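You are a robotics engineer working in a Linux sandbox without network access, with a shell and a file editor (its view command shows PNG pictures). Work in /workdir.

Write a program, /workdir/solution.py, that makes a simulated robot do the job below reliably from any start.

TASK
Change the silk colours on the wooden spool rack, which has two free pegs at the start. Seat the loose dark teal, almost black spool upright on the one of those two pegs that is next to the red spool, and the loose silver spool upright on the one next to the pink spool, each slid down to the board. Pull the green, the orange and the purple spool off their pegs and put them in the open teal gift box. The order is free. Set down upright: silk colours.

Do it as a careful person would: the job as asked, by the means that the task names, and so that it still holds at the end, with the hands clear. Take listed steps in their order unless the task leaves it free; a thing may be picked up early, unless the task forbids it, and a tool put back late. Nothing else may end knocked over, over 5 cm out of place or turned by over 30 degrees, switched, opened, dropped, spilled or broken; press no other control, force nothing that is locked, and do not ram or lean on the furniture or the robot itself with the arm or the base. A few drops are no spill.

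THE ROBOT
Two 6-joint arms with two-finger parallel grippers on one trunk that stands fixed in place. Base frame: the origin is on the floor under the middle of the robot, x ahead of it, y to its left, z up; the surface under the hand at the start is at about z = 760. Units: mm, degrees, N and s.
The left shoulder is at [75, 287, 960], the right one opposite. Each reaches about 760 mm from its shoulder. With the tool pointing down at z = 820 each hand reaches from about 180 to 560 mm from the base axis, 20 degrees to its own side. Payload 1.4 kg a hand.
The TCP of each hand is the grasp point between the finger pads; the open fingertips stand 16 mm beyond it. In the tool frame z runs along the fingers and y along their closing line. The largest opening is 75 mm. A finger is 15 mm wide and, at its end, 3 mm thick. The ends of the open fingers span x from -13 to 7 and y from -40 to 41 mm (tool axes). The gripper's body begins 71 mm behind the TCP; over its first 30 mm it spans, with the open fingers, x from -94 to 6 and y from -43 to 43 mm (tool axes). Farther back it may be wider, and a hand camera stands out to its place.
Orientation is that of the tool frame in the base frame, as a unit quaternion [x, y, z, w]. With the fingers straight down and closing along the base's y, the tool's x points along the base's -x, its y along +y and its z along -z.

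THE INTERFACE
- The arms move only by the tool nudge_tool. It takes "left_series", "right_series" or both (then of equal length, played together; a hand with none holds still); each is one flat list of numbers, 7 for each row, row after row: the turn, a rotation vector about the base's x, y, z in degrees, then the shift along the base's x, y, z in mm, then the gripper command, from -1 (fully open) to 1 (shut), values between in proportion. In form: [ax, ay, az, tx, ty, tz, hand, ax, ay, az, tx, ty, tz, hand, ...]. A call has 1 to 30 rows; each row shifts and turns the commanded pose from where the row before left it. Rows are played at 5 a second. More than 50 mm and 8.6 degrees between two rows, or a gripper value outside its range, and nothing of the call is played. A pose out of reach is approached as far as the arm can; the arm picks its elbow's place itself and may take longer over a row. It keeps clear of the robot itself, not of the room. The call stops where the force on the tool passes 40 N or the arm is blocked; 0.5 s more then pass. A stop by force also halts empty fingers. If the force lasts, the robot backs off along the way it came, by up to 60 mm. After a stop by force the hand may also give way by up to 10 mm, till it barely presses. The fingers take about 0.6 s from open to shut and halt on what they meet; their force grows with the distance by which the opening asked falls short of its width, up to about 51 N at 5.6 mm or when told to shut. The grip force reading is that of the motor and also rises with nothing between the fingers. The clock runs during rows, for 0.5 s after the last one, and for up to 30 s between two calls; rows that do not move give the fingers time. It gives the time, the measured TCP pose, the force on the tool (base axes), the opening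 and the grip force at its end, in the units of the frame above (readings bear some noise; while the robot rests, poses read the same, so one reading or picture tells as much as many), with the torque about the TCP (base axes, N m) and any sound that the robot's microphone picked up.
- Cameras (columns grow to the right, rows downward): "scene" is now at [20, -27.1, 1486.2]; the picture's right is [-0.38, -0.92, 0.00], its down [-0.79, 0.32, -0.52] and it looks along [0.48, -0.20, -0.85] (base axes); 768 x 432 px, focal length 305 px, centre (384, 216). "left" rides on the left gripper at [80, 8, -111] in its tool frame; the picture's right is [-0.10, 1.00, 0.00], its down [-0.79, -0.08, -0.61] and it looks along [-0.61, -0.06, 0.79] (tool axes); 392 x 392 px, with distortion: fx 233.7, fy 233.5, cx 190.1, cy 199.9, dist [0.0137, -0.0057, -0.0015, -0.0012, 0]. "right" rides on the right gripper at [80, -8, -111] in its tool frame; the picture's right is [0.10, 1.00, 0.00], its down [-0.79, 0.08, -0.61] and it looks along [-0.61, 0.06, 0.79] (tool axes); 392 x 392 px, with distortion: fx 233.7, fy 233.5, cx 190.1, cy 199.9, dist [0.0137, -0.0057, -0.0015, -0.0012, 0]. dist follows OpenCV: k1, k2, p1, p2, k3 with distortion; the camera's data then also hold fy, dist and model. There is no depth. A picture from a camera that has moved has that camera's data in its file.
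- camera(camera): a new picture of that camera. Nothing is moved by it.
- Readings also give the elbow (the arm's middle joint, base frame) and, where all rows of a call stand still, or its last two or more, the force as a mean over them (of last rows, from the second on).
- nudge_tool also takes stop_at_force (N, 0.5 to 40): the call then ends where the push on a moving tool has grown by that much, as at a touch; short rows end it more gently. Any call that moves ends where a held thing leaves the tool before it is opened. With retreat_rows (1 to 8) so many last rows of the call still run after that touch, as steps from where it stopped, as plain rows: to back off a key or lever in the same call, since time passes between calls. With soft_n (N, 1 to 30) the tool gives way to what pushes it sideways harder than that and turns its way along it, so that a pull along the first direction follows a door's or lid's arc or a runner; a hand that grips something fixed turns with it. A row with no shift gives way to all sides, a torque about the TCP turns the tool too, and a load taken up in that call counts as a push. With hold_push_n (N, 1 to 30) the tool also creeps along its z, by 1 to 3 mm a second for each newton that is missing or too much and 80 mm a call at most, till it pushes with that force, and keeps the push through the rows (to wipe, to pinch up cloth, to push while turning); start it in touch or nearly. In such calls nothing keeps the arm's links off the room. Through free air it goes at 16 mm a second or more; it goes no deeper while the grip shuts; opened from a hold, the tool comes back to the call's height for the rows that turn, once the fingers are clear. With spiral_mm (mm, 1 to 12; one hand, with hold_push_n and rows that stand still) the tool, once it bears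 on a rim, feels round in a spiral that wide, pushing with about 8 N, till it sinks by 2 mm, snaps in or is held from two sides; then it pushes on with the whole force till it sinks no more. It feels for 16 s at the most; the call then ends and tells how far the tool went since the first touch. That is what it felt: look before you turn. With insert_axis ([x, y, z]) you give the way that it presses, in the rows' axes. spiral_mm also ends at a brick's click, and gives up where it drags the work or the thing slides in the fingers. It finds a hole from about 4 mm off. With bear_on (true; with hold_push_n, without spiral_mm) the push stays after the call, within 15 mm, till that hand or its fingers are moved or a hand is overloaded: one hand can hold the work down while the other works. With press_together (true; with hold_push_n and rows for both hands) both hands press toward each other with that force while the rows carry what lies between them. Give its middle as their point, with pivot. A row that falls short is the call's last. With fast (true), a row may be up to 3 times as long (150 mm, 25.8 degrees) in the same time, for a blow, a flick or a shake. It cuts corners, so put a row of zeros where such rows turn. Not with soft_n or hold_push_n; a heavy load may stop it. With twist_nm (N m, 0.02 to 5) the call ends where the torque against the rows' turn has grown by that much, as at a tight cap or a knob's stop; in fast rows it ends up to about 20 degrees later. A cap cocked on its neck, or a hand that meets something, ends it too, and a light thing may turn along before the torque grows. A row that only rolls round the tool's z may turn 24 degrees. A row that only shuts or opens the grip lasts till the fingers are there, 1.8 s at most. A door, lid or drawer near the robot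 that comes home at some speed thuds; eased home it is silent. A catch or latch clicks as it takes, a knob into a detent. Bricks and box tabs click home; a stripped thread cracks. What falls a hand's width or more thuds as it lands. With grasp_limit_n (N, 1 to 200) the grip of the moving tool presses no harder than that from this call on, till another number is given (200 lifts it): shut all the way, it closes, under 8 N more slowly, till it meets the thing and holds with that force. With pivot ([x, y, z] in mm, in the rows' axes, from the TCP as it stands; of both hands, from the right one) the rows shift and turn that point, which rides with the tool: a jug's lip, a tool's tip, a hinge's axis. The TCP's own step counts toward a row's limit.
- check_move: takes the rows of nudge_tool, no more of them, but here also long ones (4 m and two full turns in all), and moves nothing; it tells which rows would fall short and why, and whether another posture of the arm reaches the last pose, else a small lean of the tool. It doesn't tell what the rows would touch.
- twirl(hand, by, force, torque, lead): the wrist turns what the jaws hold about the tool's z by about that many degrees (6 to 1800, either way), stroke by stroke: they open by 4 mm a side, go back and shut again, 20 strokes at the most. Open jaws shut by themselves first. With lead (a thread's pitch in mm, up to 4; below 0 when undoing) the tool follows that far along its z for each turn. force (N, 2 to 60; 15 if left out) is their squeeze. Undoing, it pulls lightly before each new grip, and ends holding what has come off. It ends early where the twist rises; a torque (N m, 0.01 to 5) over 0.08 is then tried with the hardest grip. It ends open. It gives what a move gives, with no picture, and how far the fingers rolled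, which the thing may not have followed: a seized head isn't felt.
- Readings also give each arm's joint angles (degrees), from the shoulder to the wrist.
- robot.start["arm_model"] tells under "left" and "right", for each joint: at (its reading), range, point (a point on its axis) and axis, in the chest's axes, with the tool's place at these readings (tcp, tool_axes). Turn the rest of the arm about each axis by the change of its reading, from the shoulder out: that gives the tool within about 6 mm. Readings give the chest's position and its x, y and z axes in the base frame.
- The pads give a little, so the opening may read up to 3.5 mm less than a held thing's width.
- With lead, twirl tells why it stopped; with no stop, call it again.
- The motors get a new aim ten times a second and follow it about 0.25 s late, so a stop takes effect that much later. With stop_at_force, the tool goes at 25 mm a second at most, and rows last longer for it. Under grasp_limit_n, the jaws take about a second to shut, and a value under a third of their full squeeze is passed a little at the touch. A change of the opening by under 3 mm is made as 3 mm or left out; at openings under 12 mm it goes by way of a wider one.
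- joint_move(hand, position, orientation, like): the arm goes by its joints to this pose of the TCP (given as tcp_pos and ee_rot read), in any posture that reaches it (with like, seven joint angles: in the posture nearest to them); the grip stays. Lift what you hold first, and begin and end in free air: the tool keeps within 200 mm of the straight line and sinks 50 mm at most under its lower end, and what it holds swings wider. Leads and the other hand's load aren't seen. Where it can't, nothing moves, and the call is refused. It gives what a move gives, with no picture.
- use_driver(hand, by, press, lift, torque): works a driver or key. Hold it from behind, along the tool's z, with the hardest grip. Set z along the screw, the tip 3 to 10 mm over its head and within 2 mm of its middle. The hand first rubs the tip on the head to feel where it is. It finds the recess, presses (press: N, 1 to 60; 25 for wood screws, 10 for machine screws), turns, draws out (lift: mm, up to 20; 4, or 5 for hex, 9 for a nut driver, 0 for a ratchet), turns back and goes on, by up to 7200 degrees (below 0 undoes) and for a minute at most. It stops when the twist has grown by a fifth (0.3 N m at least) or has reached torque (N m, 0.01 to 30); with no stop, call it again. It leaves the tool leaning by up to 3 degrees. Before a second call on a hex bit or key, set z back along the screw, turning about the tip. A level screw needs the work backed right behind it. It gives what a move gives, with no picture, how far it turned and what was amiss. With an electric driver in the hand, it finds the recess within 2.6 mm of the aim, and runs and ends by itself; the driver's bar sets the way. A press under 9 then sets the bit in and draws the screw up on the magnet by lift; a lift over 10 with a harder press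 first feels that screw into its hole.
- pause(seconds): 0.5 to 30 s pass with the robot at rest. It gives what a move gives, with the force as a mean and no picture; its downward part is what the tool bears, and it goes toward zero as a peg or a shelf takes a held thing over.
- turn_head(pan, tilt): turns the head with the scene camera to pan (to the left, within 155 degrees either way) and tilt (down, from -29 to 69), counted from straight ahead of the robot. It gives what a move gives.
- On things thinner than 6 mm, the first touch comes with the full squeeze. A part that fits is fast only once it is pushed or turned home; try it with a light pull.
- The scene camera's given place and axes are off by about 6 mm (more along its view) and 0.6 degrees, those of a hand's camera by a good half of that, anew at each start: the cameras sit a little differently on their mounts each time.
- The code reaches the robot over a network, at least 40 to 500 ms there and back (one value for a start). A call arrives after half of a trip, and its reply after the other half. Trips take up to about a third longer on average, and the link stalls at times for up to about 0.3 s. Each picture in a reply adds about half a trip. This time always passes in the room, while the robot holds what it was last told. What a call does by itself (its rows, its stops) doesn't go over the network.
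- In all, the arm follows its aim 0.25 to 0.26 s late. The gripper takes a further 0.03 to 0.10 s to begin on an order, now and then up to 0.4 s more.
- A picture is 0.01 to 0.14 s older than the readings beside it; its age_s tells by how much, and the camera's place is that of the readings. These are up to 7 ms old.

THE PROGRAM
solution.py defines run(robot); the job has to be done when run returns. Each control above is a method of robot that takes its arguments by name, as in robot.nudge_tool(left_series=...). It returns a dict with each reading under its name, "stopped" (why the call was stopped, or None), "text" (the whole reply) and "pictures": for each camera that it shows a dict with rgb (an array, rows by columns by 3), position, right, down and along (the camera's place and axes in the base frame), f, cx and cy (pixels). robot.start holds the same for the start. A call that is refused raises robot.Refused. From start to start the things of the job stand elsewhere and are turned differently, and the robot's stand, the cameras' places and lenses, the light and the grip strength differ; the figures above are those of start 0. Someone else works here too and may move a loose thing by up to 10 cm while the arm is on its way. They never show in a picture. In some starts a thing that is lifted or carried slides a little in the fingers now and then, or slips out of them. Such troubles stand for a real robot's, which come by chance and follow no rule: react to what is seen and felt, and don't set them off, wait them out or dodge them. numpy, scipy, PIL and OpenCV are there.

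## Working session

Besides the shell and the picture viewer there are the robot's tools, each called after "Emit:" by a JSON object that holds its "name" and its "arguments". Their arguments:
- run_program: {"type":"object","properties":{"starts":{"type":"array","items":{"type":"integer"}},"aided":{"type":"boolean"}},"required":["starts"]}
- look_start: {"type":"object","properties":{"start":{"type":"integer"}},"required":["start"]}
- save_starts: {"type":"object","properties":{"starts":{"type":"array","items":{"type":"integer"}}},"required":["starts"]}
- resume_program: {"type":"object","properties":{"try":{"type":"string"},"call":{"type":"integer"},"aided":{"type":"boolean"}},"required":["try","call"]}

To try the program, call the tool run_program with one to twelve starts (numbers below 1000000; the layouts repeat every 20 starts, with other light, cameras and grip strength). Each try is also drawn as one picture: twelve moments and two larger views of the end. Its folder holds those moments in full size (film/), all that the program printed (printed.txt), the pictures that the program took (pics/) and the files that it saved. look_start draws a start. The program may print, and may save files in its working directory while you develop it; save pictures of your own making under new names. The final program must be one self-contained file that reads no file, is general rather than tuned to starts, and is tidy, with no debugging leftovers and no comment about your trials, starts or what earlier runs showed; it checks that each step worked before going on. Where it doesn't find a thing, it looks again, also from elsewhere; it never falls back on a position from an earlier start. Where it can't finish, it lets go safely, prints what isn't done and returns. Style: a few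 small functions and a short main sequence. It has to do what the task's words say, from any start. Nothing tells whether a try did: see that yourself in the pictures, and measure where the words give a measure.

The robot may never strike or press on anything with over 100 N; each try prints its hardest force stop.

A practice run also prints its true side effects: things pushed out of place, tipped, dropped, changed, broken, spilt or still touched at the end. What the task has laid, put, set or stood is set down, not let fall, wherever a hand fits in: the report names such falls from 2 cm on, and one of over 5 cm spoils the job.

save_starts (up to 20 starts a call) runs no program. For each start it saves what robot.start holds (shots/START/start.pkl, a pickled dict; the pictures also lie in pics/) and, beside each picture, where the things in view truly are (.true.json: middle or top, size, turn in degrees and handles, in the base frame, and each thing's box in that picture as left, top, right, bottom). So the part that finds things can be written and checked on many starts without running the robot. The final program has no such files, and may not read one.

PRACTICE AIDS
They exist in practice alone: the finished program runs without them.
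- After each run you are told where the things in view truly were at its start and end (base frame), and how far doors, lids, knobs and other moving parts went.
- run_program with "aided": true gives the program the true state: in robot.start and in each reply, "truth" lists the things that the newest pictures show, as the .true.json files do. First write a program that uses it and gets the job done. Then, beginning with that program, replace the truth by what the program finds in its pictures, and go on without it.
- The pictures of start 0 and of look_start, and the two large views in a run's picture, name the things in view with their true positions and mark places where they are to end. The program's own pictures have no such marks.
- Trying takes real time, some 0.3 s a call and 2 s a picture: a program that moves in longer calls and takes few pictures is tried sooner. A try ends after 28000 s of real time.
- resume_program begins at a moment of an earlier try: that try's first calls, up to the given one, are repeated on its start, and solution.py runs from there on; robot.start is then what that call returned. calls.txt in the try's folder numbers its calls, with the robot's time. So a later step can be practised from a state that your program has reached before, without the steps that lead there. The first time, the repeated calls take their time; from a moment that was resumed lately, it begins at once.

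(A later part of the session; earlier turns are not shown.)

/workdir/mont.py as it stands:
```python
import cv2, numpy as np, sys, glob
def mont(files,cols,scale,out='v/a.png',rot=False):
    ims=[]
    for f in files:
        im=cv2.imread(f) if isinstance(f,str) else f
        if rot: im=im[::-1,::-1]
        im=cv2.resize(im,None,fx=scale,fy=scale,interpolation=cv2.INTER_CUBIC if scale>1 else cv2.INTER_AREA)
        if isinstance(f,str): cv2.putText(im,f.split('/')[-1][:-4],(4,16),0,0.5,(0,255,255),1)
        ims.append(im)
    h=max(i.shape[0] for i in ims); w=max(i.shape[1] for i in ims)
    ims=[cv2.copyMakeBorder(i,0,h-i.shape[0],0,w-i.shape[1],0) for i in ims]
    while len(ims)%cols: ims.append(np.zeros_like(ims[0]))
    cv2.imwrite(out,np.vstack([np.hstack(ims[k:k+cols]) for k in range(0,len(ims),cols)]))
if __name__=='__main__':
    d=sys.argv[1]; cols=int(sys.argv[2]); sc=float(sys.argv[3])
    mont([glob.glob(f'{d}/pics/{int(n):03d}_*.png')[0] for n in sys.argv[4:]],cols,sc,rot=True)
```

```bash
cd /workdir && cat src/d_arm.py src/e_survey.py
```

```text
# The arms.

class Arm:
    """One arm. error holds the estimated shift of its base and the offsets of its joint readings."""
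    used = [0, 1, 3, 4, 5, 6]
    doubt = np.r_[9, 9, 5, np.radians([1.2, 1, 1, 2.5, 2.5, 2.5])]
    drift = np.r_[0.4, 0.4, 0.4, np.radians([0.15, 0.1, 0.1, 0.3, 0.3, 0.4])]
    slack = np.radians([0.12, 0.75, 0.3, 0.2, 0.15, 0.15])  # lead that a joint needs to overcome its friction

    def __init__(self, robot, side):
        self.robot, self.side, start = robot, side, robot.start
        model, chest = start["arm_model"][side], np.array(start["chest axes"])
        self.home, self.limits = np.radians(model["at"])[self.used], np.radians(model["range"])[self.used]
        self.points = np.array(model["point"])[self.used] @ chest + start["chest position"]
        self.axes = unit(np.array(model["axis"])[self.used] @ chest)
        self.tcp = np.array(model["tcp"]) @ chest + start["chest position"]
        self.tool = Rotation.from_matrix((np.array(model["tool_axes"]) @ chest).T).as_matrix()
        self.forget()
        self.read(start)
        self.command = self.last_look = self.joints
        self.grip, self.held, self.held_name, self.parked = -1.0, None, None, False
        (tcp, tool), (pos, rot) = self.pose(), camera_pose(start["pictures"][side])
        self.mount = (pos - tcp) @ tool, tool.T @ rot, np.diag(np.r_[3, 3, 3, np.radians([0.3] * 3)] ** 2)

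    def forget(self):
        self.error, self.cov, self.oriented = np.zeros(9), np.diag(self.doubt ** 2), False

    def forward(self, joints):
        """Position, orientation and Jacobian of the tool."""
        rot, shift, axes, points = np.eye(3), np.zeros(3), [], []
        for k, (axis, point) in enumerate(zip(self.axes, self.points)):
            step = turn((joints - self.home)[..., k, None] * axis)
            shift, rot = shift + apply(rot, point - step @ point), rot @ step
            axes.append(rot @ axis)
            points.append(rot @ point + shift)
        pos = rot @ self.tcp + shift
        jac = np.stack([np.concatenate([np.cross(a, pos - p), a], -1) for a, p in zip(axes, points)], -1)
        return pos, rot @ self.tool, jac

    def inverse(self, pos, rot):
        """Joint readings for rows of poses, and the degrees that each leaves to the limits (below 0: not reached)."""
        low, high = self.limits.T + np.radians([[3], [-3]])
        low[2] = np.radians(23)  # the elbow stays bent
        weight, joints = np.array([1, 1, 1, 200, 200, 200]), np.tile(self.joints, (len(pos), 1))
        for _ in range(16):
            p, r, jac = self.forward(joints + self.error[3:])
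            miss, jac = weight * np.c_[pos - self.error[:3] - p, turn_between(r, rot)], weight[:, None] * jac
            if np.abs(miss).max() < 0.03:
                break
            step = np.linalg.solve(jac.mT @ jac + 30 * np.eye(6), jac.mT @ miss[..., None])[..., 0]
            joints = np.clip(joints + step / np.maximum(1, np.abs(step).max(1, keepdims=True) / 0.5), low, high)
        spare = np.degrees(np.minimum(joints - low, high - joints).min(1))
        return joints, np.where(np.linalg.norm(miss, axis=1) < 2, spare, -1)

    def read(self, reply):
        joints = np.radians(reply[self.side + "_joint angles"])[self.used]
        pos, _, jac = self.forward(joints)
        self.joints = joints + np.linalg.pinv(jac[:3]) @ (reply[self.side + "_tcp_pos"] - pos)
        self.opening = reply[self.side + "_opening"]

    def pose(self):
        pos, rot, _ = self.forward(self.joints + self.error[3:])
        return pos + self.error[:3], rot

    def bearing(self, pos):
        return np.arctan2(pos[1] - self.points[0, 1], pos[0] - self.points[0, 0])

    def distance(self, pos):
        return np.linalg.norm((pos - self.error[:3] - self.points[0])[..., :2], axis=-1)

    def play(self, commands, **options):
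        pos, rot, _ = self.forward(np.vstack([self.command, commands]))
        rows = np.c_[np.degrees(turn_between(rot[:-1], rot[1:])), np.diff(pos, axis=0), np.full(len(commands), self.grip)]
        for k in range(0, len(rows), 30):
            reply = self.robot.nudge_tool(**{self.side + "_series": rows[k:k + 30].ravel().tolist()}, **options)
            self.read(reply)
            if reply["stopped"]:
                self.command = self.joints
                raise Trouble(f"the {self.side} arm stopped: {reply['stopped']}")
        self.command = commands[-1]

    def move(self, pos, rot, speed=20):
        """One straight move of about speed mm a row; the command leads each joint the way it turns."""
        (here, facing), self.parked = self.pose(), False
        twist = turn_between(facing, rot)
        count = int(1.3 * max(np.linalg.norm(pos - here), 280 * np.linalg.norm(twist)) / speed + 1.5)
        share = np.r_[1:count + 1, count][:, None] / count
        share -= 0.1 * np.sin(2 * np.pi * share)
        joints, spare = self.inverse(here + share * (pos - here), turn(share * twist) @ facing)
        if spare[-1] < 0:
            raise Trouble(f"a place is out of the {self.side} arm's reach")
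        leads = [np.clip(self.command - self.joints, -0.04, 0.04)]
        for step in np.diff(joints, axis=0, prepend=[self.joints]):
            leads.append(np.clip(leads[-1] + 4 * step, np.minimum(leads[-1], -self.slack), np.maximum(leads[-1], self.slack)))
        self.play(joints + leads[1:])

    def settle(self, pos, rot, within=1.0, tries=4):
        """Move until the tool has arrived, sideways by within mm and in height by twice that."""
        for _ in range(tries):
            miss = pos - self.pose()[0]
            if np.hypot(*miss[:2]) < within and abs(miss[2]) < 2 * within:
                break
            self.move(pos, rot)

    def glide(self, pos, rot, stage):
        """Go up or down to the pose in stages, each of which undoes the sideways stray of the last."""
        height = self.pose()[0][2]
        for z in np.linspace(height, pos[2], int(abs(pos[2] - height) / stage) + 2)[1:]:
            self.move(np.r_[pos[:2], z], rot, speed=6)
            if z < height and self.pose()[0][2] > z + 10:
                raise Trouble(f"the {self.side} hand's way down is blocked")

    def rise(self):
        pos, rot = self.pose()
        for _ in range(3):
            if self.pose()[0][2] < TRAVEL - 8:
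                self.move(np.r_[pos[:2], TRAVEL], rot, speed=12)

    def park(self):
        """Go out to the side, clear of the other arm and of the head camera's view."""
        if not self.parked:
            side = np.sign(self.points[0, 1])
            self.rise()
            self.move(np.array([200, 430 * side, 1000]), leaning(side * np.pi / 4, 0), speed=30)
            self.parked = True

    def set_opening(self, opening, **options):
        self.grip = float(np.clip(1 - opening / 37.5, -1, 1))
        self.play(np.tile(self.command, (3, 1)), **options)

    def cloud(self, opening):
        """Points on the fingers, the gripper's body and the hand camera, in the tool frame."""
        body = grid([-90, -40, 6], np.linspace(-45, 45, 6), [-71, -100])
        ball = unit(grid([-1, 0, 1], [-1, 0, 1], [-1, -0.3, 0.3, 1]))
        return np.vstack([*Fingers(opening).clouds(), body, self.mount[0] - 12 * self.mount[1][:, 2] + 27 * ball])

    def look(self, things):
        """Take a picture and correct the camera's mount, the held spool, the arm and the things by it."""
        view = View(self.robot.camera(camera=self.side)["pictures"][self.side]).place(*self.mount)
        fingers, fits = Fingers(self.opening), {}
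        if self.opening > 30 and not self.held:
            view.match([fingers], search=not self.oriented)
            self.mount = view.pos, view.rot, view.cov + np.diag([0.04] * 3 + [1e-7] * 3)
        for cloud in (*fingers.clouds(), grid([-80, 8], [-70, 70], [-71, -95])):
            view.cover(cloud)
        if self.held and self.pose()[0][2] > TRAVEL - 45:
            slide = np.r_[3 * self.held.rot[:, 2], np.zeros(4)]
            self.held.cov = np.outer(slide, slide)
            fits = view.place(*self.mount[:2], np.zeros((6, 6))).match([self.held], search=True)
        if self.held:
            view.cover(self.held.cloud())
        travel, self.last_look = np.degrees(np.abs(self.joints - self.last_look).max()), self.joints
        drift = self.drift * min(1 + travel / 15, 4)
        pos, rot, jac = self.forward(self.joints + self.error[3:])
        lever = rot @ self.mount[0]
        jac[:3] += np.cross(jac[3:].T, lever).T
        view.place(pos + self.error[:3] + lever, rot @ self.mount[1], self.cov + np.diag(drift ** 2), np.c_[np.eye(6, 3), jac])
        for thing in things:
            thing.cov = thing.cov + np.diag(thing.drift ** 2)
        fits.update(view.match(things, search=travel > 10 or not self.oriented))
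        self.error, self.cov, self.oriented = self.error + view.error, view.cov, True
        return fits


# Finding things with the head camera.

CELL = 3.0
AREA = np.arange(150, 850, CELL), np.arange(-650, 650, CELL)
LIT_WOOD = np.array([200, 184, 133])
COLOURS = {"red": (49, 4, 3), "pink": (60, 15, 28), "green": (6, 32, 4), "orange": (65, 23, 1), "purple": (28, 6, 31),
           "teal": (4, 56, 48), "silver": (36, 33, 28), "wood": (112, 93, 60)}  # in shade, where lit wood is LIT_WOOD


def unlike(rgb, other, brightness=0.5):
    """How much two colours differ; their brightness counts only in part."""
    ratio = np.log(np.add(rgb, 10.0) / np.add(other, 10.0))
    return np.linalg.norm(ratio - (1 - brightness) * ratio.mean(-1, keepdims=True), axis=-1)


def from_above(view, image, height):
    """The image as a map of the level plane at this height."""
    return sample(image, view.project(grid(*AREA, [height])).reshape(len(AREA[0]), -1, 2))


def read_map(values, points):
    return sample(values, (points[..., 1::-1] - [AREA[1][0], AREA[0][0]]) / CELL)


def peaks(scores, count, apart):
    """The cells of the highest separate peaks of a map, with their places on the table."""
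    cells = np.argwhere(scores == cv2.dilate(scores, np.ones((2 * int(apart / CELL) + 1,) * 2)))
    cells = cells[np.argsort(-scores[tuple(cells.T)])[:count]]
    return [((i, j), np.array([AREA[0][i], AREA[1][j], TABLE])) for i, j in cells]


def fit_of(view, thing):
    return view.match([thing], search=True).get(thing, 0)


def spools_on(board):
    return [Spool(pos, doubt=[1.8, 1.8, 0, 0, 0, 0, 0.6]) for pos in board.world(SITES)]


def find_block(view, kind, alike):
    """The board or box whose top best fills a rectangle of alike pixels and whose edges (and spools) show."""
    likeness, maps = from_above(view, np.float32(alike), TABLE + kind.size[2]), []
    offsets, yaws = grid(*[np.arange(-65, 66) * CELL] * 2, [0]), np.radians(np.arange(0, 180, 4))
    for yaw in yaws:
        beyond = (np.abs(offsets @ turn(yaw * UP)) - kind.size / 2).max(1).reshape(131, 131)
        inside, around = beyond < 0, (beyond > 3) & (beyond < 24)
        maps.append(cv2.filter2D(likeness, -1, inside / inside.sum() - around / around.sum()))
    scores, best = np.max(maps, 0), np.argmax(maps, 0)
    blocks = {kind(pos, turn(yaws[best[cell]] * UP), [6, 6, 0, 0, 0, 0.06, 0]): scores[cell]
              for cell, pos in peaks(scores, 4, 30)}
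    fits = {block: fit_of(view, block) for block in blocks}
    if kind is Board:
        fits = {board: np.sqrt(fit * np.mean([0, *view.match(spools_on(board)).values()])) for board, fit in fits.items()}
    block = max(blocks, key=lambda b: blocks[b] * fits[b] ** 2)
    if fits[block] < 0.56:
        raise Trouble(f"the {kind.__name__.lower()} is not to be seen")
    return block


def align(block, old, ways):
    """Of the ways in which a symmetric block looks the same, take the one nearest to its old turn."""
    block.rot = max(block.rot @ turn(np.outer(np.arange(ways), 2 * np.pi / ways * UP)), key=lambda r: (r * old.rot).sum())


def thread_colour(view, spool):
    eye = spool.local(view.pos)
    angles = np.arctan2(eye[1], eye[0]) + np.linspace(-0.5, 0.5, 5)
    points = spool.world(np.vstack([ring(12, height, angles) for height in range(20, 42, 3)]))
    return np.median(sample(view.rgb, view.project(points)), 0)


def find_spool(view, name, near):
    """The spool of this colour that stands on the table within 350 mm of near, or None."""
    alike = np.float32(np.exp(-(unlike(view.rgb, COLOURS[name]) / 0.35) ** 2) * (view.covered == 0))
    likeness = sum(from_above(view, alike, TABLE + height) for height in (10, 20, 30))
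    likeness *= np.hypot(AREA[0][:, None] - near[0], AREA[1] - near[1]) < 350
    scores = {}
    for _, pos in peaks(cv2.GaussianBlur(likeness, (0, 0), 2) - cv2.GaussianBlur(likeness, (0, 0), 6), 8, 12):
        spool = Spool(pos, doubt=[5, 5, 0, 0, 0, 0, 0.7])
        scores[spool] = fit_of(view, spool) - 0.7 * unlike(thread_colour(view, spool), COLOURS[name])
    return max(scores, key=scores.get) if max(scores.values()) > 0.6 else None


def table_colour(view, board):
    return np.median(sample(view.rgb, view.project(board.world(ring(0.8, 0, np.arange(200) / 32) * BOARD))), 0)


def free_table(view, board, box):
    """A map of how far the bare table top reaches around each place; the box counts as bare."""
    top = cv2.GaussianBlur(from_above(view, view.rgb, TABLE), (0, 0), 1.5)
    view.covered[:] = 0
    view.cover(box.cloud(), 2)
    bare = (unlike(top, table_colour(view, board), 0) < 0.22) | (from_above(view, view.covered, TABLE) > 0)
    return CELL * cv2.distanceTransform(np.uint8(bare), cv2.DIST_L2, 5)
```

```bash
cd /workdir && cat src/f_plan.py src/g_task.py src/z_debug.py
```

```text
# Choosing how to hold things. A grasp is the pose of the spool in the tool frame.

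TILTS = np.radians(np.arange(5, 62, 4))
TURNS = np.radians(np.arange(-60, 61, 12))
GRASP_POINT = np.array([0, 0, 6.0])
TAKE_PLAY, RELEASE_PLAY, PINCH_OPENING = 16, 7, 26
AMPLE, UNREACHABLE = 10.0, -99.0


def grasp_at(tilt, depth, radius):
    """The grasp with the tool tilted from the spool's axis, at a depth below its top."""
    rot = leaning(0, tilt).T
    grasp = Spool(GRASP_POINT - (SPOOL_HEIGHT - depth) * rot[:, 2], rot)
    grasp.radius = radius
    return grasp


def tool_pose(grasp, foot, heading):
    """Where the tool has to be for the grasped spool to stand upright on foot."""
    rot = turn(np.multiply.outer(heading, UP)) @ grasp.rot.T
    return foot - rot @ grasp.pos, rot


def room(arm, pos, rot, cloud, things):
    """For rows of tool poses, how far the cloud stays from the things, and the arm from its limits on the way down."""
    result, spare = np.full(len(pos), UNREACHABLE), arm.inverse(pos * [1, 1, 0] + TRAVEL * UP, rot)[1]
    if (able := spare > 0).any():
        spare[able] = np.minimum(spare[able], arm.inverse(pos[able], rot[able])[1])
    able = spare > 0
    points = pos[able, None] + cloud @ rot[able].mT
    low, gaps = points[..., 2] < TABLE + BOX[2] + AMPLE, np.minimum(points[..., 2] - TABLE, AMPLE)
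    if low.any():
        middle = pos[able].mean(0)
        near = [t for t in things if t.gap(middle) < 200 + np.abs(pos[able] - middle).max()]
        gaps[low] = np.min([t.gap(points[low]) for t in near] + [gaps[low]], 0)
    result[able] = np.minimum(gaps.min(1, initial=AMPLE), spare[able] / 3 - 3)
    return result


def rate_spots(arm, grasp, feet, play, things):
    """Headings, and the room that the hand has with each (rows) at each foot (columns)."""
    headings = arm.bearing(feet.mean(0)) + TURNS
    pos, rot = tool_pose(grasp, np.tile(feet, (len(TURNS), 1)), np.repeat(headings, len(feet)))
    cloud = np.vstack([arm.cloud(2 * grasp.radius + play), grasp.cloud(2.5)[12:]])
    rooms = room(arm, pos, rot, cloud, things).reshape(len(TURNS), -1)
    return headings, np.minimum(rooms, AMPLE - 2 * np.abs(TURNS)[:, None])


def best_spot(arm, grasp, feet, play, things):
    """The room, the foot and the heading of the best of these places."""
    if not len(feet):
        raise Trouble("there is no free place on the table")
    headings, rooms = rate_spots(arm, grasp, feet, play, things)
    h, k = np.unravel_index(rooms.argmax(), rooms.shape)
    return rooms[h, k], feet[k], headings[h]


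def best_spot_in(box, arm, grasp, things, more):
    """Like best_spot inside the box, but leaving the most room for so many more spools (two at most)."""
    cells = grid(*[np.arange(-6, 7)] * 2)
    feet = box.world(np.c_[5 * cells, np.full(len(cells), FLOOR)])
    headings, rooms = rate_spots(arm, grasp, feet, RELEASE_PLAY, things)
    cloud = np.vstack([*Fingers(2 * grasp.radius + RELEASE_PLAY).clouds(), grasp.cloud(2.5)[12:]])
    clouds = [pos + cloud @ rot.T for pos, rot in zip(*tool_pose(grasp, np.zeros(3), headings))]
    clouds = [points[points[:, 2] < BOX[2] + AMPLE] for points in clouds]
    rooms = np.minimum(rooms, [box.gap_inside(feet[:, None] + points).min(1) for points in clouds])
    alone = outlook = rooms.max(0)
    if more and alone.max() > UNREACHABLE:
        apart = 5 * grid(*[np.arange(-12, 13)] * 2, [0]) @ box.rot.T
        index = (cells[None] - cells[:, None] + 12) @ [25, 1]
        beside = [Spool(np.zeros(3)).gap(apart[:, None] + points).min(1)[index] for points in clouds]
        second = np.float32(np.minimum(beside, rooms[:, None]))  # heading, earlier foot, later foot
        pairs = second.max(0)
        if more > 1:
            pairs = np.minimum(pairs, [np.minimum(second[:, [k]], second).max((0, 2)) for k in range(len(feet))])
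        outlook = np.minimum(alone, pairs.max(1))
    k = (outlook + 0.05 * alone).argmax()
    return outlook[k], feet[k], headings[rooms[:, k].argmax()]


def best_pinch(box, arm, shift, things):
    """The room and the tool pose, in the box's frame, to hold a wall with before and after the shift."""
    way, side, along, tilt = grid(np.arange(4) * np.pi / 2, [-1, 1], np.arange(-36, 10, 4), np.radians(np.arange(9, 70, 4))).T
    rot = np.array([leaning(*angles) for angles in zip(way, tilt)])
    pos = apply(turn(np.outer(way, UP)), np.c_[along, side * (BOX[1] - WALL) / 2, 0 * way + BOX[2] - 3]) - rot @ GRASP_POINT
    others = [t for t in things if np.linalg.norm(t.pos - box.pos) > BOX[0] / 2]
    rooms = np.minimum(room(arm, box.world(pos), box.rot @ rot, arm.cloud(PINCH_OPENING), things),
                       room(arm, box.world(pos) + shift, box.rot @ rot, arm.cloud(PINCH_OPENING), others))
    best = (np.minimum(rooms, 5) - 2 * tilt - 0.02 * np.abs(along)).argmax()
    return rooms[best], pos[best], rot[best]


# The job.

SEATS = {"teal": "red", "silver": "pink"}  # each loose spool and the neighbour of its peg
GIFTS = ("purple", "orange", "green")
HEAD_POSES = [(0, 56), (18, 52), (-18, 60)]
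SEEN = 0.5  # share of an outline that must fit
GRIP = 25  # N
TIGHT = -1.0  # the least room that the hand makes do with
EASY_REACH = 650  # how far from an arm's base the box may stand


class Bench:
    """The arms and all that is known about the things in front of them."""

    def __init__(self, robot):
        self.robot, self.arms = robot, [Arm(robot, "left"), Arm(robot, "right")]
        self.board = self.box = self.bare = None
        self.pegs, self.spools, self.site_of, self.boxed = [], {}, {}, []
        self.drawn, self.stale = np.zeros(3), True

    def things(self, but=None):
        """All things, except those that stand where but does."""
        things = [self.board, self.box, *self.pegs, *self.spools.values()]
        return [t for t in things if not but or np.linalg.norm(t.pos - but.pos) > 9]

    def holder(self, name):
        return next((arm for arm in self.arms if arm.held and arm.held_name == name), None)

    def goal(self, name):
        return self.box if name in GIFTS else self.pegs[self.site_of[name]]

    def done(self, name):
        if name in GIFTS:
            return name in self.boxed
        return name in self.spools and np.linalg.norm(self.spools[name].pos - self.goal(name).pos) < 7

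    # Looking

    def survey(self):
        """Free the hands and find everything anew with the head camera, from other head poses if need be."""
        for arm in self.arms:
            if arm.opening < 15:
                arm.held = None
            if arm.grip == 1 and not arm.held:
                arm.set_opening(arm.opening + 12)
            arm.park()
        for pan, tilt in HEAD_POSES:
            self.robot.turn_head(pan=pan, tilt=tilt)
            picture = self.robot.camera(camera="scene")["pictures"]["scene"]
            view = View(picture).place(*camera_pose(picture), np.zeros((6, 6)))
            try:
                self.survey_rack(view)
                self.survey_table(view)
            except Trouble as trouble:
                print("Looking again, since", trouble)
                continue
            self.stale = False
            if all(name in self.spools or self.holder(name) for name in (*SEATS, *GIFTS)):
                return
        if self.stale:
            raise Trouble("the rack and the box were not found")

    def survey_rack(self, view):
        hue, saturation, value = cv2.split(cv2.cvtColor(view.rgb / 255, cv2.COLOR_RGB2HSV))
        board = find_block(view, Board, (np.abs(hue - 37) < 15) & (np.abs(saturation - 0.5) < 0.25) & (value > 0.3))
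        align(board, self.board or board, 2)
        if not self.board or np.abs(board.cloud() - self.board.cloud()).max() > 8:
            self.board, self.pegs = Board(board.pos, board.rot), [Peg(pos) for pos in board.world(SITES)]
            for arm in self.arms:
                arm.forget()
        spools = spools_on(self.board)
        view.place(view.pos, view.rot, np.diag([6, 6, 8, 0.01, 0.01, 0.01]) ** 2)
        fits = view.match([self.board] + spools)
        view.cov[:] = 0
        view.rgb *= np.float32(LIT_WOOD / np.percentile(sample(view.rgb, view.project(self.board.cloud()[1::2])), 75, axis=0))
        colours = np.array([thread_colour(view, spool) for spool in spools])
        ground = np.minimum(unlike(colours, COLOURS["wood"], 1), unlike(colours, table_colour(view, self.board), 0))
        emptiness = 1.1 - np.array([fits.get(spool, 0) for spool in spools]) - ground.clip(0, 0.7)
        self.site_of = self.site_of or name_sites(colours, emptiness)
        names = {site: name for name, site in self.site_of.items()}
        racked = {names.get(k, k): spool for k, spool in enumerate(spools) if emptiness[k] < 0 and not self.holder(names.get(k))}
        self.spools = racked | {name: self.spools[name] for name in self.boxed}

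    def survey_table(self, view):
        box = find_block(view, Box, cv2.cvtColor(view.rgb / 255, cv2.COLOR_RGB2HSV)[..., 1] < 0.3)
        align(box, self.box or box, 4)
        box.cov = np.diag([3, 3, 0, 0, 0, 0.03, 0]) ** 2
        for name in self.boxed:
            self.spools[name].pos = box.world(self.box.local(self.spools[name].pos))
            self.spools[name].cov = np.diag([2, 2, 0, 0, 0, 0, 0.2]) ** 2
        self.box = box
        for thing in (self.board, box, *self.spools.values()):
            view.cover(thing.cloud(), 1)
        for name in (*SEATS, *GIFTS):
            if name not in self.spools and not self.holder(name) and (spool := find_spool(view, name, self.board.pos)):
                spool.cov = np.diag([3, 3, 0, 0, 0, 0, 0.6]) ** 2
                self.spools[name] = spool
        self.bare = free_table(view, self.board, box)

    def check(self, arm, target=None):
        """Look with the hand camera and make sure that the things, above all the target, are where they should be."""
        fits = arm.look(self.things())
        if np.median(list(fits.values()) or 1) < SEEN:
            arm.forget()
            raise Trouble("the hand camera shows something else than expected")
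        if fits.get(target, 1) < SEEN - 0.1:
            raise Trouble(f"the {type(target).__name__.lower()} is not where it should be")

    def call_in(self, arm):
        """Park the other arm, and let this one take its bearings from the rack as it comes in."""
        for other in self.arms:
            if other is not arm:
                other.park()
        if arm.parked or not arm.oriented:
            heading, reach = arm.bearing(self.board.pos), min(arm.distance(self.board.pos) - 105, 540)
            arm.move(np.r_[arm.points[0, :2], 0] + ring(reach, 950, heading)[0], leaning(heading, np.radians(30)))
            self.check(arm)

    # Handling

    def approach(self, arm, aim, target, heights):
        """Come down on the pose aim(), which follows the estimates, lining up above each of these heights."""
        pos, rot = aim()
        arm.rise()
        arm.settle(np.r_[pos[:2], TRAVEL], rot, within=4)
        for stage, height in enumerate(heights):
            for _ in range(3 if stage < 2 else 1):
                self.check(arm, target)
                pos, rot = aim()
                miss = np.linalg.norm((pos - arm.pose()[0])[:2])
                arm.settle(np.r_[pos[:2], arm.pose()[0][2]], rot, within=1.2)
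                if miss < 3:
                    break
            arm.glide(pos + height * UP, rot, 14)
            arm.settle(pos + height * UP, rot, within=1.2, tries=3 if height else 1)

    def take(self, arm, name, grasp, heading):
        spool = self.spools[name]
        self.call_in(arm)
        arm.set_opening(2 * spool.radius + TAKE_PLAY)
        self.approach(arm, lambda: tool_pose(grasp, spool.pos, heading), spool, (25 + SPOOL_HEIGHT / 2, 25, 0))
        self.check(arm, spool)
        arm.set_opening(0, grasp_limit_n=GRIP)
        if abs(arm.opening - 2 * spool.radius) > 5:
            raise Trouble(f"the fingers missed the {name} spool")
        pos, rot = arm.pose()
        held = Spool((spool.pos - pos) @ rot * [1, 0, 1], rot.T @ turn(heading * UP))
        held.radius, arm.held, arm.held_name = spool.radius, held, name
        del self.spools[name]
        arm.glide(pos + 55 * UP, rot, 11)
        arm.rise()

    def put(self, arm, base, foot, heading):
        """Stand the held spool on foot, which belongs to base: a peg, the box or, for the table, the board."""
        name, spot = arm.held_name, base.local(foot)
        heights = {Peg: (72, 56, 25, 0), Box: (80, 45, 18, 0), Board: (40, 12, 0)}[type(base)]
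        self.approach(arm, lambda: tool_pose(arm.held, base.world(spot) - UP, heading), self.box if base is self.box else None, heights)
        pos, rot = arm.pose()
        spool = Spool(np.r_[(pos + rot @ arm.held.pos)[:2], foot[2]], doubt=[2, 2, 0, 0, 0, 0, 0.2])
        spool.radius, arm.held, self.spools[name] = arm.held.radius, None, spool
        arm.set_opening(2 * spool.radius + RELEASE_PLAY)
        self.boxed += [name] * (base is self.box)
        arm.glide(pos + 33 * UP, rot, 11)
        arm.rise()
        self.check(arm, spool)

    def slide_box(self, arm, shift):
        space, grip, facing = best_pinch(self.box, arm, shift, self.things())
        if space < TIGHT:
            raise Trouble("the box cannot be held")
        self.call_in(arm)
        arm.set_opening(PINCH_OPENING)
        self.approach(arm, lambda: (self.box.world(grip), self.box.rot @ facing), self.box, (45, 22, 0))
        arm.set_opening(0, grasp_limit_n=GRIP)
        pos, rot = arm.pose()
        for share in [*np.linspace(0, 1, int(np.linalg.norm(shift) / 15) + 2)[1:], 1]:
            before = arm.pose()[0]
            arm.move(pos + share * shift, rot, speed=4)
            moved = (arm.pose()[0] - before) * [1, 1, 0]
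            self.drawn = self.drawn + moved
            for thing in [self.box] + [self.spools[name] for name in self.boxed]:
                thing.pos, thing.cov = thing.pos + moved, thing.cov + 4 * np.diag(thing.drift ** 2)
        arm.set_opening(PINCH_OPENING - 10)
        arm.glide(pos + shift + 33 * UP, rot, 11)
        arm.rise()
        self.check(arm, self.box)

    def let_go(self):
        """Stand whatever is still held on the table, and take the hands away."""
        for arm in self.arms:
            if arm.held:
                pos, rot = tool_pose(arm.held, *best_spot(arm, arm.held, self.table_spots(), TAKE_PLAY, self.things())[1:])
                arm.rise()
                arm.move(np.r_[pos[:2], TRAVEL], rot)
                arm.glide(pos, rot, 14)
                arm.held = None
            if arm.grip == 1:
                arm.set_opening(arm.opening + 12)
            arm.park()

    # Deciding

    def spot_for(self, name, arm, grasp, things):
        """Room, foot and heading for the spool at its goal."""
        if name in GIFTS:
            return best_spot_in(self.box, arm, grasp, things, len(GIFTS) - len(self.boxed) - 1)
        peg = self.goal(name)
        return best_spot(arm, grasp, peg.pos[None], RELEASE_PLAY + 6, [t for t in things if t is not peg])

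    def table_spots(self):
        """Free places near the rack at which a spool can change hands."""
        feet = self.board.world(grid(np.arange(-150, 151, 30), [-130, -110, 110, 130], [0]))
        return feet[(read_map(self.bare, feet) > 30) & (np.min([t.gap(feet + 10 * UP) for t in self.things()], 0) > 45)]

    def pick_up(self, name):
        """Take the spool so that it can go to its goal, or else to the table; gives the arm and the table spots."""
        if name not in self.spools:
            raise Trouble(f"the {name} spool is not to be seen")
        spool, things = self.spools[name], self.things(but=self.spools[name])
        grasps = {(arm, tilt): grasp_at(tilt, 10 if name in GIFTS else 18, spool.radius) for arm in self.arms for tilt in TILTS}
        takes = {way: best_spot(way[0], grasp, spool.pos[None], TAKE_PLAY, things) for way, grasp in grasps.items()}
        puts = {way: self.spot_for(name, way[0], grasp, things)[0] for way, grasp in grasps.items()}
        onward, feet = easiest(puts), self.table_spots()
        if puts[onward] < TIGHT:
            raise Trouble(f"there is no room for the {name} spool")
        rooms = {way: min(takes[way][0] - 1, puts[way]) for way in grasps}
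        if max(rooms.values()) < min(1, puts[onward] - 1):
            feet = feet[rate_spots(onward[0], grasps[onward], feet, TAKE_PLAY, things)[1].max(0) > 5]
            rooms = {way: min(takes[way][0], best_spot(way[0], grasp, feet, TAKE_PLAY, things)[0]) for way, grasp in grasps.items()}
        way = easiest(rooms)
        if rooms[way] < TIGHT:
            raise Trouble(f"the {name} spool is out of reach")
        self.take(way[0], name, grasps[way], takes[way][2])
        return way[0], feet

    def deliver(self, name):
        """Bring the spool to its goal, by way of the table if no one grasp serves both ends."""
        for _ in range(3):
            if self.done(name):
                return
            for arm in self.arms:
                if not arm.oriented:
                    self.call_in(arm)
            if name in GIFTS and not self.holder(name):
                self.fetch_box()
            arm, feet = (self.holder(name), self.table_spots()) if self.holder(name) else self.pick_up(name)
            self.call_in(arm)
            space, *place = self.spot_for(name, arm, arm.held, self.things())
            if space > TIGHT:
                self.put(arm, self.goal(name), *place)
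            else:
                self.put(arm, self.board, *best_spot(arm, arm.held, feet, TAKE_PLAY, self.things())[1:])
        if not self.done(name):
            raise Trouble(f"the {name} spool did not get to its place")

    def fetch_box(self):
        """Slide the box, by as little as will do, to where an arm can stand spools in it."""
        arm = min(self.arms, key=lambda a: a.distance(self.box.pos))
        if arm.distance(self.box.pos) < EASY_REACH + 12:
            return
        shifts = grid(*[np.arange(-160, 161, 5)] * 2, [0])
        others = [t for t in self.things() if np.linalg.norm(t.pos - self.box.pos) > BOX[0] / 2]
        gaps = [min(t.gap(self.box.cloud()).min() - 1, 12) for t in others]
        for shift in sorted(shifts[arm.distance(self.box.pos + shifts) < EASY_REACH], key=np.linalg.norm):
            swept = np.vstack([self.box.cloud() + share * shift for share in (0.3, 0.6, 1)])
            if read_map(self.bare, swept).min() > 0 and all(t.gap(swept).min() > gap for t, gap in zip(others, gaps)):
                return self.slide_box(arm, shift)
        raise Trouble("the box is out of reach and cannot be drawn nearer")

    def return_box(self):
        """Slide the box back to about where it stood."""
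        distance = np.linalg.norm(self.drawn)
        if distance > 30:
            arm = min(self.arms, key=lambda a: a.distance(self.box.pos))
            self.call_in(arm)
            self.slide_box(arm, (18 / distance - 1) * self.drawn)


def easiest(rooms):
    """Of the ways (arm, tilt) with room enough, the one whose camera looks down best."""
    return max(rooms, key=lambda way: min(rooms[way], 6) - 3 * abs(way[1] - 0.25))


def name_sites(colours, emptiness):
    """The sites of the spools that the task names, and the free sites that the loose ones go to."""
    names, free = [*SEATS.values(), *GIFTS], np.flatnonzero(emptiness > 0)
    cost = np.array([unlike(colours, COLOURS[name]) for name in names])
    rows, sites = linear_sum_assignment(cost)
    if len(free) != len(SEATS) or cost[rows, sites].max() > 0.6:
        raise Trouble("the spools on the rack are not clear")
    site_of = dict(zip(names, sites))
    apart = [np.linalg.norm(SITES[free] - SITES[site_of[neighbour]], axis=1) for neighbour in SEATS.values()]
    return site_of | dict(zip(SEATS, free[linear_sum_assignment(apart)[1]]))


def persist(bench, step, *arguments):
    """Do a step, looking at everything anew after each trouble."""
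    for _ in range(4):
        try:
            if bench.stale:
                bench.survey()
            return step(*arguments)
        except (Trouble, bench.robot.Refused) as trouble:
            print("Starting afresh, since", trouble)
            bench.stale = True


def run(robot):
    bench, names = Bench(robot), (*SEATS, *GIFTS)
    for _ in range(2):
        for name in names:
            persist(bench, bench.deliver, name)
            if bench.holder(name):
                persist(bench, bench.let_go)
        persist(bench, bench.return_box)
        persist(bench, bench.survey)
        if all(map(bench.done, names)):
            return print("All five spools are in their places.")
    print("Not done:", ", ".join(f"the {name} spool" for name in names if not bench.done(name)))


# ---- debug wrapper
import pickle, traceback, time
np.set_printoptions(precision=1, suppress=True, linewidth=220)
_OUT = open('out.txt', 'w'); _LOG = []; _S = dict(n=0, clock=0, truth=None, bench=None, seen={})
def _log(*a): print(f"[{_S['n']}]", *a, file=_OUT, flush=True)
class _Robot:
    def __init__(s, r): s.r, s.start, s.Refused = r, r.start, r.Refused
    def __getattr__(s, name):
        def call(**kw):
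            rep = getattr(s.r, name)(**kw); _S['n'] += 1
            if 'clock' in rep: _S['clock'] = rep['clock']; _S['rep'] = rep
            if name == 'camera':
                _S['pic'] = rep['pictures'][kw['camera']]; _S['truth'] = rep.get('truth')
                if kw['camera'] == 'scene': pickle.dump(_S['pic'], open(f"scene{_S['n']}.pkl", 'wb'))
                for t in rep.get('truth') or []:
                    if 'silk' in t['name'] or t['name'] in ('gift box', 'spool rack'): _S['seen'].setdefault(t['name'], set())
            extra = [l for l in rep['text'].split('\n') if not l.startswith(('left_', 'right_', 'clock', 'chest', 'head')) and 'joints allow' not in l] if name == 'nudge_tool' else []
            if rep.get('stopped') or extra: _log('  REPLY', rep.get('stopped'), extra)
            return rep
        return call
def _wrap(cls, name, before=None, after=None):
    f = getattr(cls, name)
    def g(self, *a, **k):
        c = before(self, *a, **k) if before else None
        r = f(self, *a, **k)
        if after: after(self, r, c, *a, **k)
        return r
    setattr(cls, name, g)
def _nm(t):
    b = _S['bench']
    for n, s in b.spools.items():
        if s is t: return str(n)[:3]
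    return 'HELD' if any(a.held is t for a in b.arms) else type(t).__name__[:3]
_match = View.match
def _m(self, things, search=False):
    r = _match(self, things, search); _S['view'] = self
    _S.setdefault('dots', []).append(self.outlines(things)[2])
    return r
View.match = _m
def _plain(t): return None if t is None else (type(t).__name__, _nm(t), {k: np.copy(v) for k, v in vars(t).items()})
def _state(arm, things):
    return dict(side=arm.side, joints=arm.joints, opening=arm.opening, error=arm.error.copy(), cov=arm.cov.copy(), mount=arm.mount, oriented=arm.oriented, held=_plain(arm.held), held_name=arm.held_name, things=[_plain(t) for t in things])
def _look0(arm, things):
    _S['dots'] = []
    return arm.pose()[0], _state(arm, things)
def _look1(arm, fits, c, things):
    v = _S['view']; im = cv2.resize(v.rgb[..., ::-1].astype(np.uint8), None, fx=2, fy=2, interpolation=cv2.INTER_CUBIC)
    for d in _S['dots']:
        for u in d: cv2.circle(im, tuple(((u + .5) * 2 - .5).round().astype(int).tolist()), 1, (0, 255, 255), -1)
    cv2.imwrite(f"look{_S['n']:03d}.jpg", im[::-1, ::-1])
    _LOG.append(dict(n=_S['n'], before=c[1], after=_state(arm, things), truth=_S['truth'], pic={k: x for k, x in _S['pic'].items() if k != 'rgb'}))
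    h = f"held {arm.held.pos} {np.degrees(np.arctan2(-arm.held.rot[0,2],-arm.held.rot[2,2])):.1f} op {arm.opening}" if arm.held else ''
    _log('  look', arm.side[0], arm.pose()[0], 'd', arm.pose()[0] - c[0], ' '.join(f"{_nm(t)}{int(f*9.99)}" for t, f in fits.items() if not _nm(t).isdigit()), h)
_wrap(Arm, 'look', _look0, _look1)
_wrap(Arm, 'set_opening', None, lambda a, r, c, o, **k: _log('  opening', round(o, 1), '->', a.opening, 'force', _S['rep'][a.side + '_grasp_force'], a.pose()[0]))
_wrap(Arm, 'move', None, lambda a, r, c, p, rot, **k: print(f"[{_S['n']}]", a.side[0], p, a.pose()[0] - p, round(np.degrees(np.linalg.norm(turn_between(a.pose()[1], rot))), 1), np.array(_S['rep'][a.side + '_contact_force']), a.opening, file=_MOV, flush=True))
_PLAY = []
_wrap(Arm, 'play', lambda a, c, **k: (a.command, a.joints), lambda a, r, c, cmds, **k: _PLAY.append((_S['n'], a.side, c[0], c[1], np.array(cmds), a.joints, _S['rep'][a.side + '_contact_force'])))
_MOV = open('moves.txt', 'w')
_wrap(Bench, '__init__', None, lambda b, r, c, *a: _S.update(bench=b))
_wrap(Bench, 'survey', None, lambda b, r, c: _log('SURVEY board', b.board.pos, 'box', b.box.pos, {n: s.pos[:2].round().tolist() for n, s in b.spools.items() if n in (*SEATS, *GIFTS)}, len(b.spools), {k: int(v) for k, v in b.site_of.items()}))
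_wrap(Bench, 'take', lambda b, arm, name, grasp, heading: _log('TAKE', arm.side, name, round(np.degrees(np.arccos(-grasp.rot[2,2]))), round(np.degrees(heading)), b.spools[name].pos, 't', _S['clock']))
_wrap(Bench, 'put', lambda b, arm, base, foot, heading: _log('PUT', type(base).__name__, foot, base.local(foot), round(np.degrees(heading)), 't', _S['clock']))
_wrap(Bench, 'slide_box', lambda b, arm, shift: _log('SLIDE', shift))
_wrap(Bench, 'spot_for', None, lambda b, r, c, name, arm, grasp, things: grasp is arm.held and _log('  room', round(float(r[0]), 1)))
_print = print
def print(*a, **k):
    _print(*a, **k)
    if not k: _log('SAY', *a)
_run = run
def run(robot):
    t = time.process_time()
    try: _run(_Robot(robot))
    except Exception:
        tb = traceback.format_exc(); _log('\n'.join(l for l in tb.split('\n') if l.startswith('  File') and not l.endswith(' g') or not l.startswith(' '))); print('CRASH', tb[-100:])
    pickle.dump(({k: v for k, v in robot.start.items()}, _LOG, _PLAY), open('log.pkl', 'wb'))
    _log('END clock', _S['clock'], 'cpu', time.process_time() - t)
```

```bash
cd /workdir && ls runs && cat st.py lk.py mock.py && python3 st.py '010_start32' | cut -c1-220
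```

```text
002_start0
003_start3
003_start7
004_start3
005_start17
006_start0
007_start0
008_start1
008_start12
008_start13
008_start16
008_start3
008_start7
009_start21
009_start23
009_start27
009_start29
009_start32
009_start36
010_start21
010_start32
import sys,glob,re
for pat in sys.argv[1:]:
  for d in sorted(glob.glob(f'runs/{pat}')):
    print('==',d)
    for l in open(d+'/out.txt'):
        if re.search('TAKE|PUT|SLIDE|SAY|END|File|Error',l): print(re.sub(r' +',' ',l.strip().replace('Starting afresh, since ',''))[:120])
import sys,glob
from mont import mont
d=sys.argv[1]; d=glob.glob(f'runs/{d}*')[0] if not d.startswith('runs') else d
mont([f'{d}/look{int(n):03d}.jpg' for n in sys.argv[4:]],int(sys.argv[2]),float(sys.argv[3]))
# kinematic mock: ideal arm, no vision; tests the planner on all layouts
exec(open('dev.py').read())
import sys,io,contextlib
def trial(i,seed):
    rng=np.random.default_rng(seed); st=kin.load(i); st['pictures']['scene']; th=kin.truth(i); log=[]
    class R(Rb):
        class Refused(Exception): pass
    def play(a,cmds,**k):
        pos,rot,_=a.forward(np.vstack([a.command,cmds])); assert np.linalg.norm(np.diff(pos,axis=0),axis=1).max()<50 and np.degrees(np.linalg.norm(turn_between(rot[:-1],rot[1:]),axis=1)).max()<8.6
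        a.joints=a.command=cmds[-1]; a.opening=(1-a.grip)*37.5 if a.grip<1 else 26 if not getattr(a,'pinch',0) else 1
    def look(a,W):
        a.error[:3]=a.bias+rng.normal(0,1.5,3); a.oriented=True; return {}
    Arm.play,Arm.look,Arm.slack=play,look,np.zeros(6)
    def survey(b):
        for a in b.arms: a.park(); a.bias=getattr(a,'bias',rng.normal(0,3,3))
        b.stale=False
        if b.board: return
        r=[t for t in th if t['name']=='spool rack'][0]; off=np.r_[rng.normal(0,8,2),0]; P=lambda t:np.r_[t['centre'][:2],760]+off
        b.board=Board(P(r),turn(np.radians(r['yaw'])*UP)); b.pegs=[Peg(p) for p in b.board.world(SITES)]
        x=[t for t in th if t['name']=='gift box'][0]; b.box=Box(P(x),turn(np.radians(x['yaw'])*UP))
        b.site_of=dict(red=0,teal=1,silver=3,pink=4,green=6,orange=7,purple=8); nm={v:k for k,v in b.site_of.items()}
        b.spools={nm.get(k,k):Spool(p.pos) for k,p in enumerate(b.pegs) if k not in(1,3)}
        for s in b.spools.values(): s.radius=13.5
        for a in b.arms: a.bias+=off
        for n in SEATS:
            t=[t for t in th if t['name']=='spare silk spool' and t['size'][0]==(25 if n=='teal' else 26)][0]; b.spools[n]=Spool(P(t))
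        b.bare=np.float32((b.board.local(grid(*AREA,[760]))[:,1]+205).clip(0)).reshape(len(AREA[0]),-1)
    Bench.survey=survey
    def take(b,a,n,g,h):
        p,r=tool_pose(g,b.spools[n].pos,h); c=b.board.local(p+r@a.mount[0]); rm=room(a,p[None],r[None],a.cloud(2*g.radius+TAKE_PLAY),b.things(b.spools[n]))[0]
        log.append(f"{n[:2]}:{a.side[0].upper()}{np.degrees(np.arccos(-g.rot[2,2])):.0f}({rm:.0f})"+("BACK" if c[1]>50 and c[2]<75 else "")); return _take(b,a,n,g,h)
    def put(b,a,base,f,h):
        log[-1]+=f">{type(base).__name__[:3]}"+(f"({b.spot_for(a.held_name,a,a.held,b.things())[0]:.1f})" if base is not b.board else str(base.local(f)[:2].round().astype(int))); return _put(b,a,base,f,h)
    def slide(b,a,s):
        sp,g,f=best_pinch(b.box,a,s,b.things()); log.append(f"SL{s[:2].round().astype(int)}r{sp:.1f}t{np.degrees(np.arccos(-f[2,2])):.0f}"); return _slide(b,a,s)
    Bench.take,Bench.put,Bench.slide_box=take,put,slide
    out=io.StringIO(); t=time.process_time()
    with contextlib.redirect_stdout(out): run(R(st))
    print(i,' '.join(log),'|',out.getvalue().replace('Starting afresh, since ','').replace('All five spools are in their places.','OK').replace('\n','; ')[:300],round(time.process_time()-t),flush=True)
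_take,_put,_slide=Bench.take,Bench.put,Bench.slide_box
for i in sys.argv[1:]: trial(int(i)%20,int(i))
== runs/010_start32
[10] TAKE left teal 49 -26 [532.4 69.6 760. ] t 33.7
[42] PUT Peg [601.9 -42.8 774. ] [0. 0. 0.] -44 t 93.7
[75] TAKE right silver 25 28 [ 421.3 -108.1 760. ] t 141.4
[105] PUT Peg [ 534.6 -111.2 774. ] [0. 0. 0.] 22 t 198.6
[136] SLIDE [-55 45 0]
[179] TAKE left purple 57 -37 [ 613.7 -120.8 774. ] t 321.0
[209] PUT Box [710.6 66. 763. ] [-20. -5. 3.] -32 t 378.4
[244] TAKE left orange 57 -34 [643.7 -87.4 774. ] t 429.0
[275] PUT Box [709.8 66.2 763. ] [-20. -5. 3.] -32 t 487.9
[296] SAY the left hand's way down is blocked
[304] PUT Box [709.6 68.6 763. ] [-20. -5. 3.] -31 t 541.0
[321] SAY the left hand's way down is blocked
[329] PUT Box [713.9 67.8 763. ] [-20. -5. 3.] -31 t 591.5
[346] SAY the hand camera shows something else than expected
[354] PUT Box [717.5 65.9 763. ] [-20. -5. 3.] -31 t 642.2
[371] SAY the hand camera shows something else than expected
[385] SAY the left hand's way down is blocked
[398] SAY the left hand's way down is blocked
[408] SAY the left arm stopped: stopped in row 4 (left hand): the held thing left the tool; the commanded pose is now th
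[416] SLIDE [-20 15 0]
[453] TAKE left green 61 -30 [681.2 -52. 774. ] t 853.9
[470] SAY the hand camera shows something else than expected
[477] TAKE left green 61 -30 [681.2 -52.6 774. ] t 910.6
[509] PUT Box [704.7 73. 763. ] [-25. -5. 3.] -31 t 971.2
[524] SAY the left hand's way down is blocked
[532] PUT Box [703.8 76. 763. ] [-20. -5. 3.] -31 t 1017.1
[550] SAY the left hand's way down is blocked
[558] PUT Box [703.8 76. 763. ] [-20. -5. 3.] -31 t 1069.7
[570] SAY the left hand's way down is blocked
[592] SLIDE [ 61.3 -49.5 -0. ]
[625] SLIDE [-55 45 0]
[647] SAY the hand camera shows something else than expected
[654] SLIDE [-65 45 0]
[671] SAY the hand camera shows something else than expected
[679] SLIDE [-65 45 0]
[688] SAY the hand camera shows something else than expected
[695] SLIDE [-65 45 0]
[708] SAY the hand camera shows something else than expected
[716] SLIDE [-65 45 0]
[735] SAY the hand camera shows something else than expected
[743] SLIDE [-60 50 0]
[762] SAY the hand camera shows something else than expected
[770] SLIDE [-65 45 0]
[788] SAY the hand camera shows something else than expected
[796] SLIDE [-65 45 0]
[805] SAY the hand camera shows something else than expected
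[811] SAY Not done: the orange spool, the green spool
[811] END clock 1594.8 cpu 151.764090381
```

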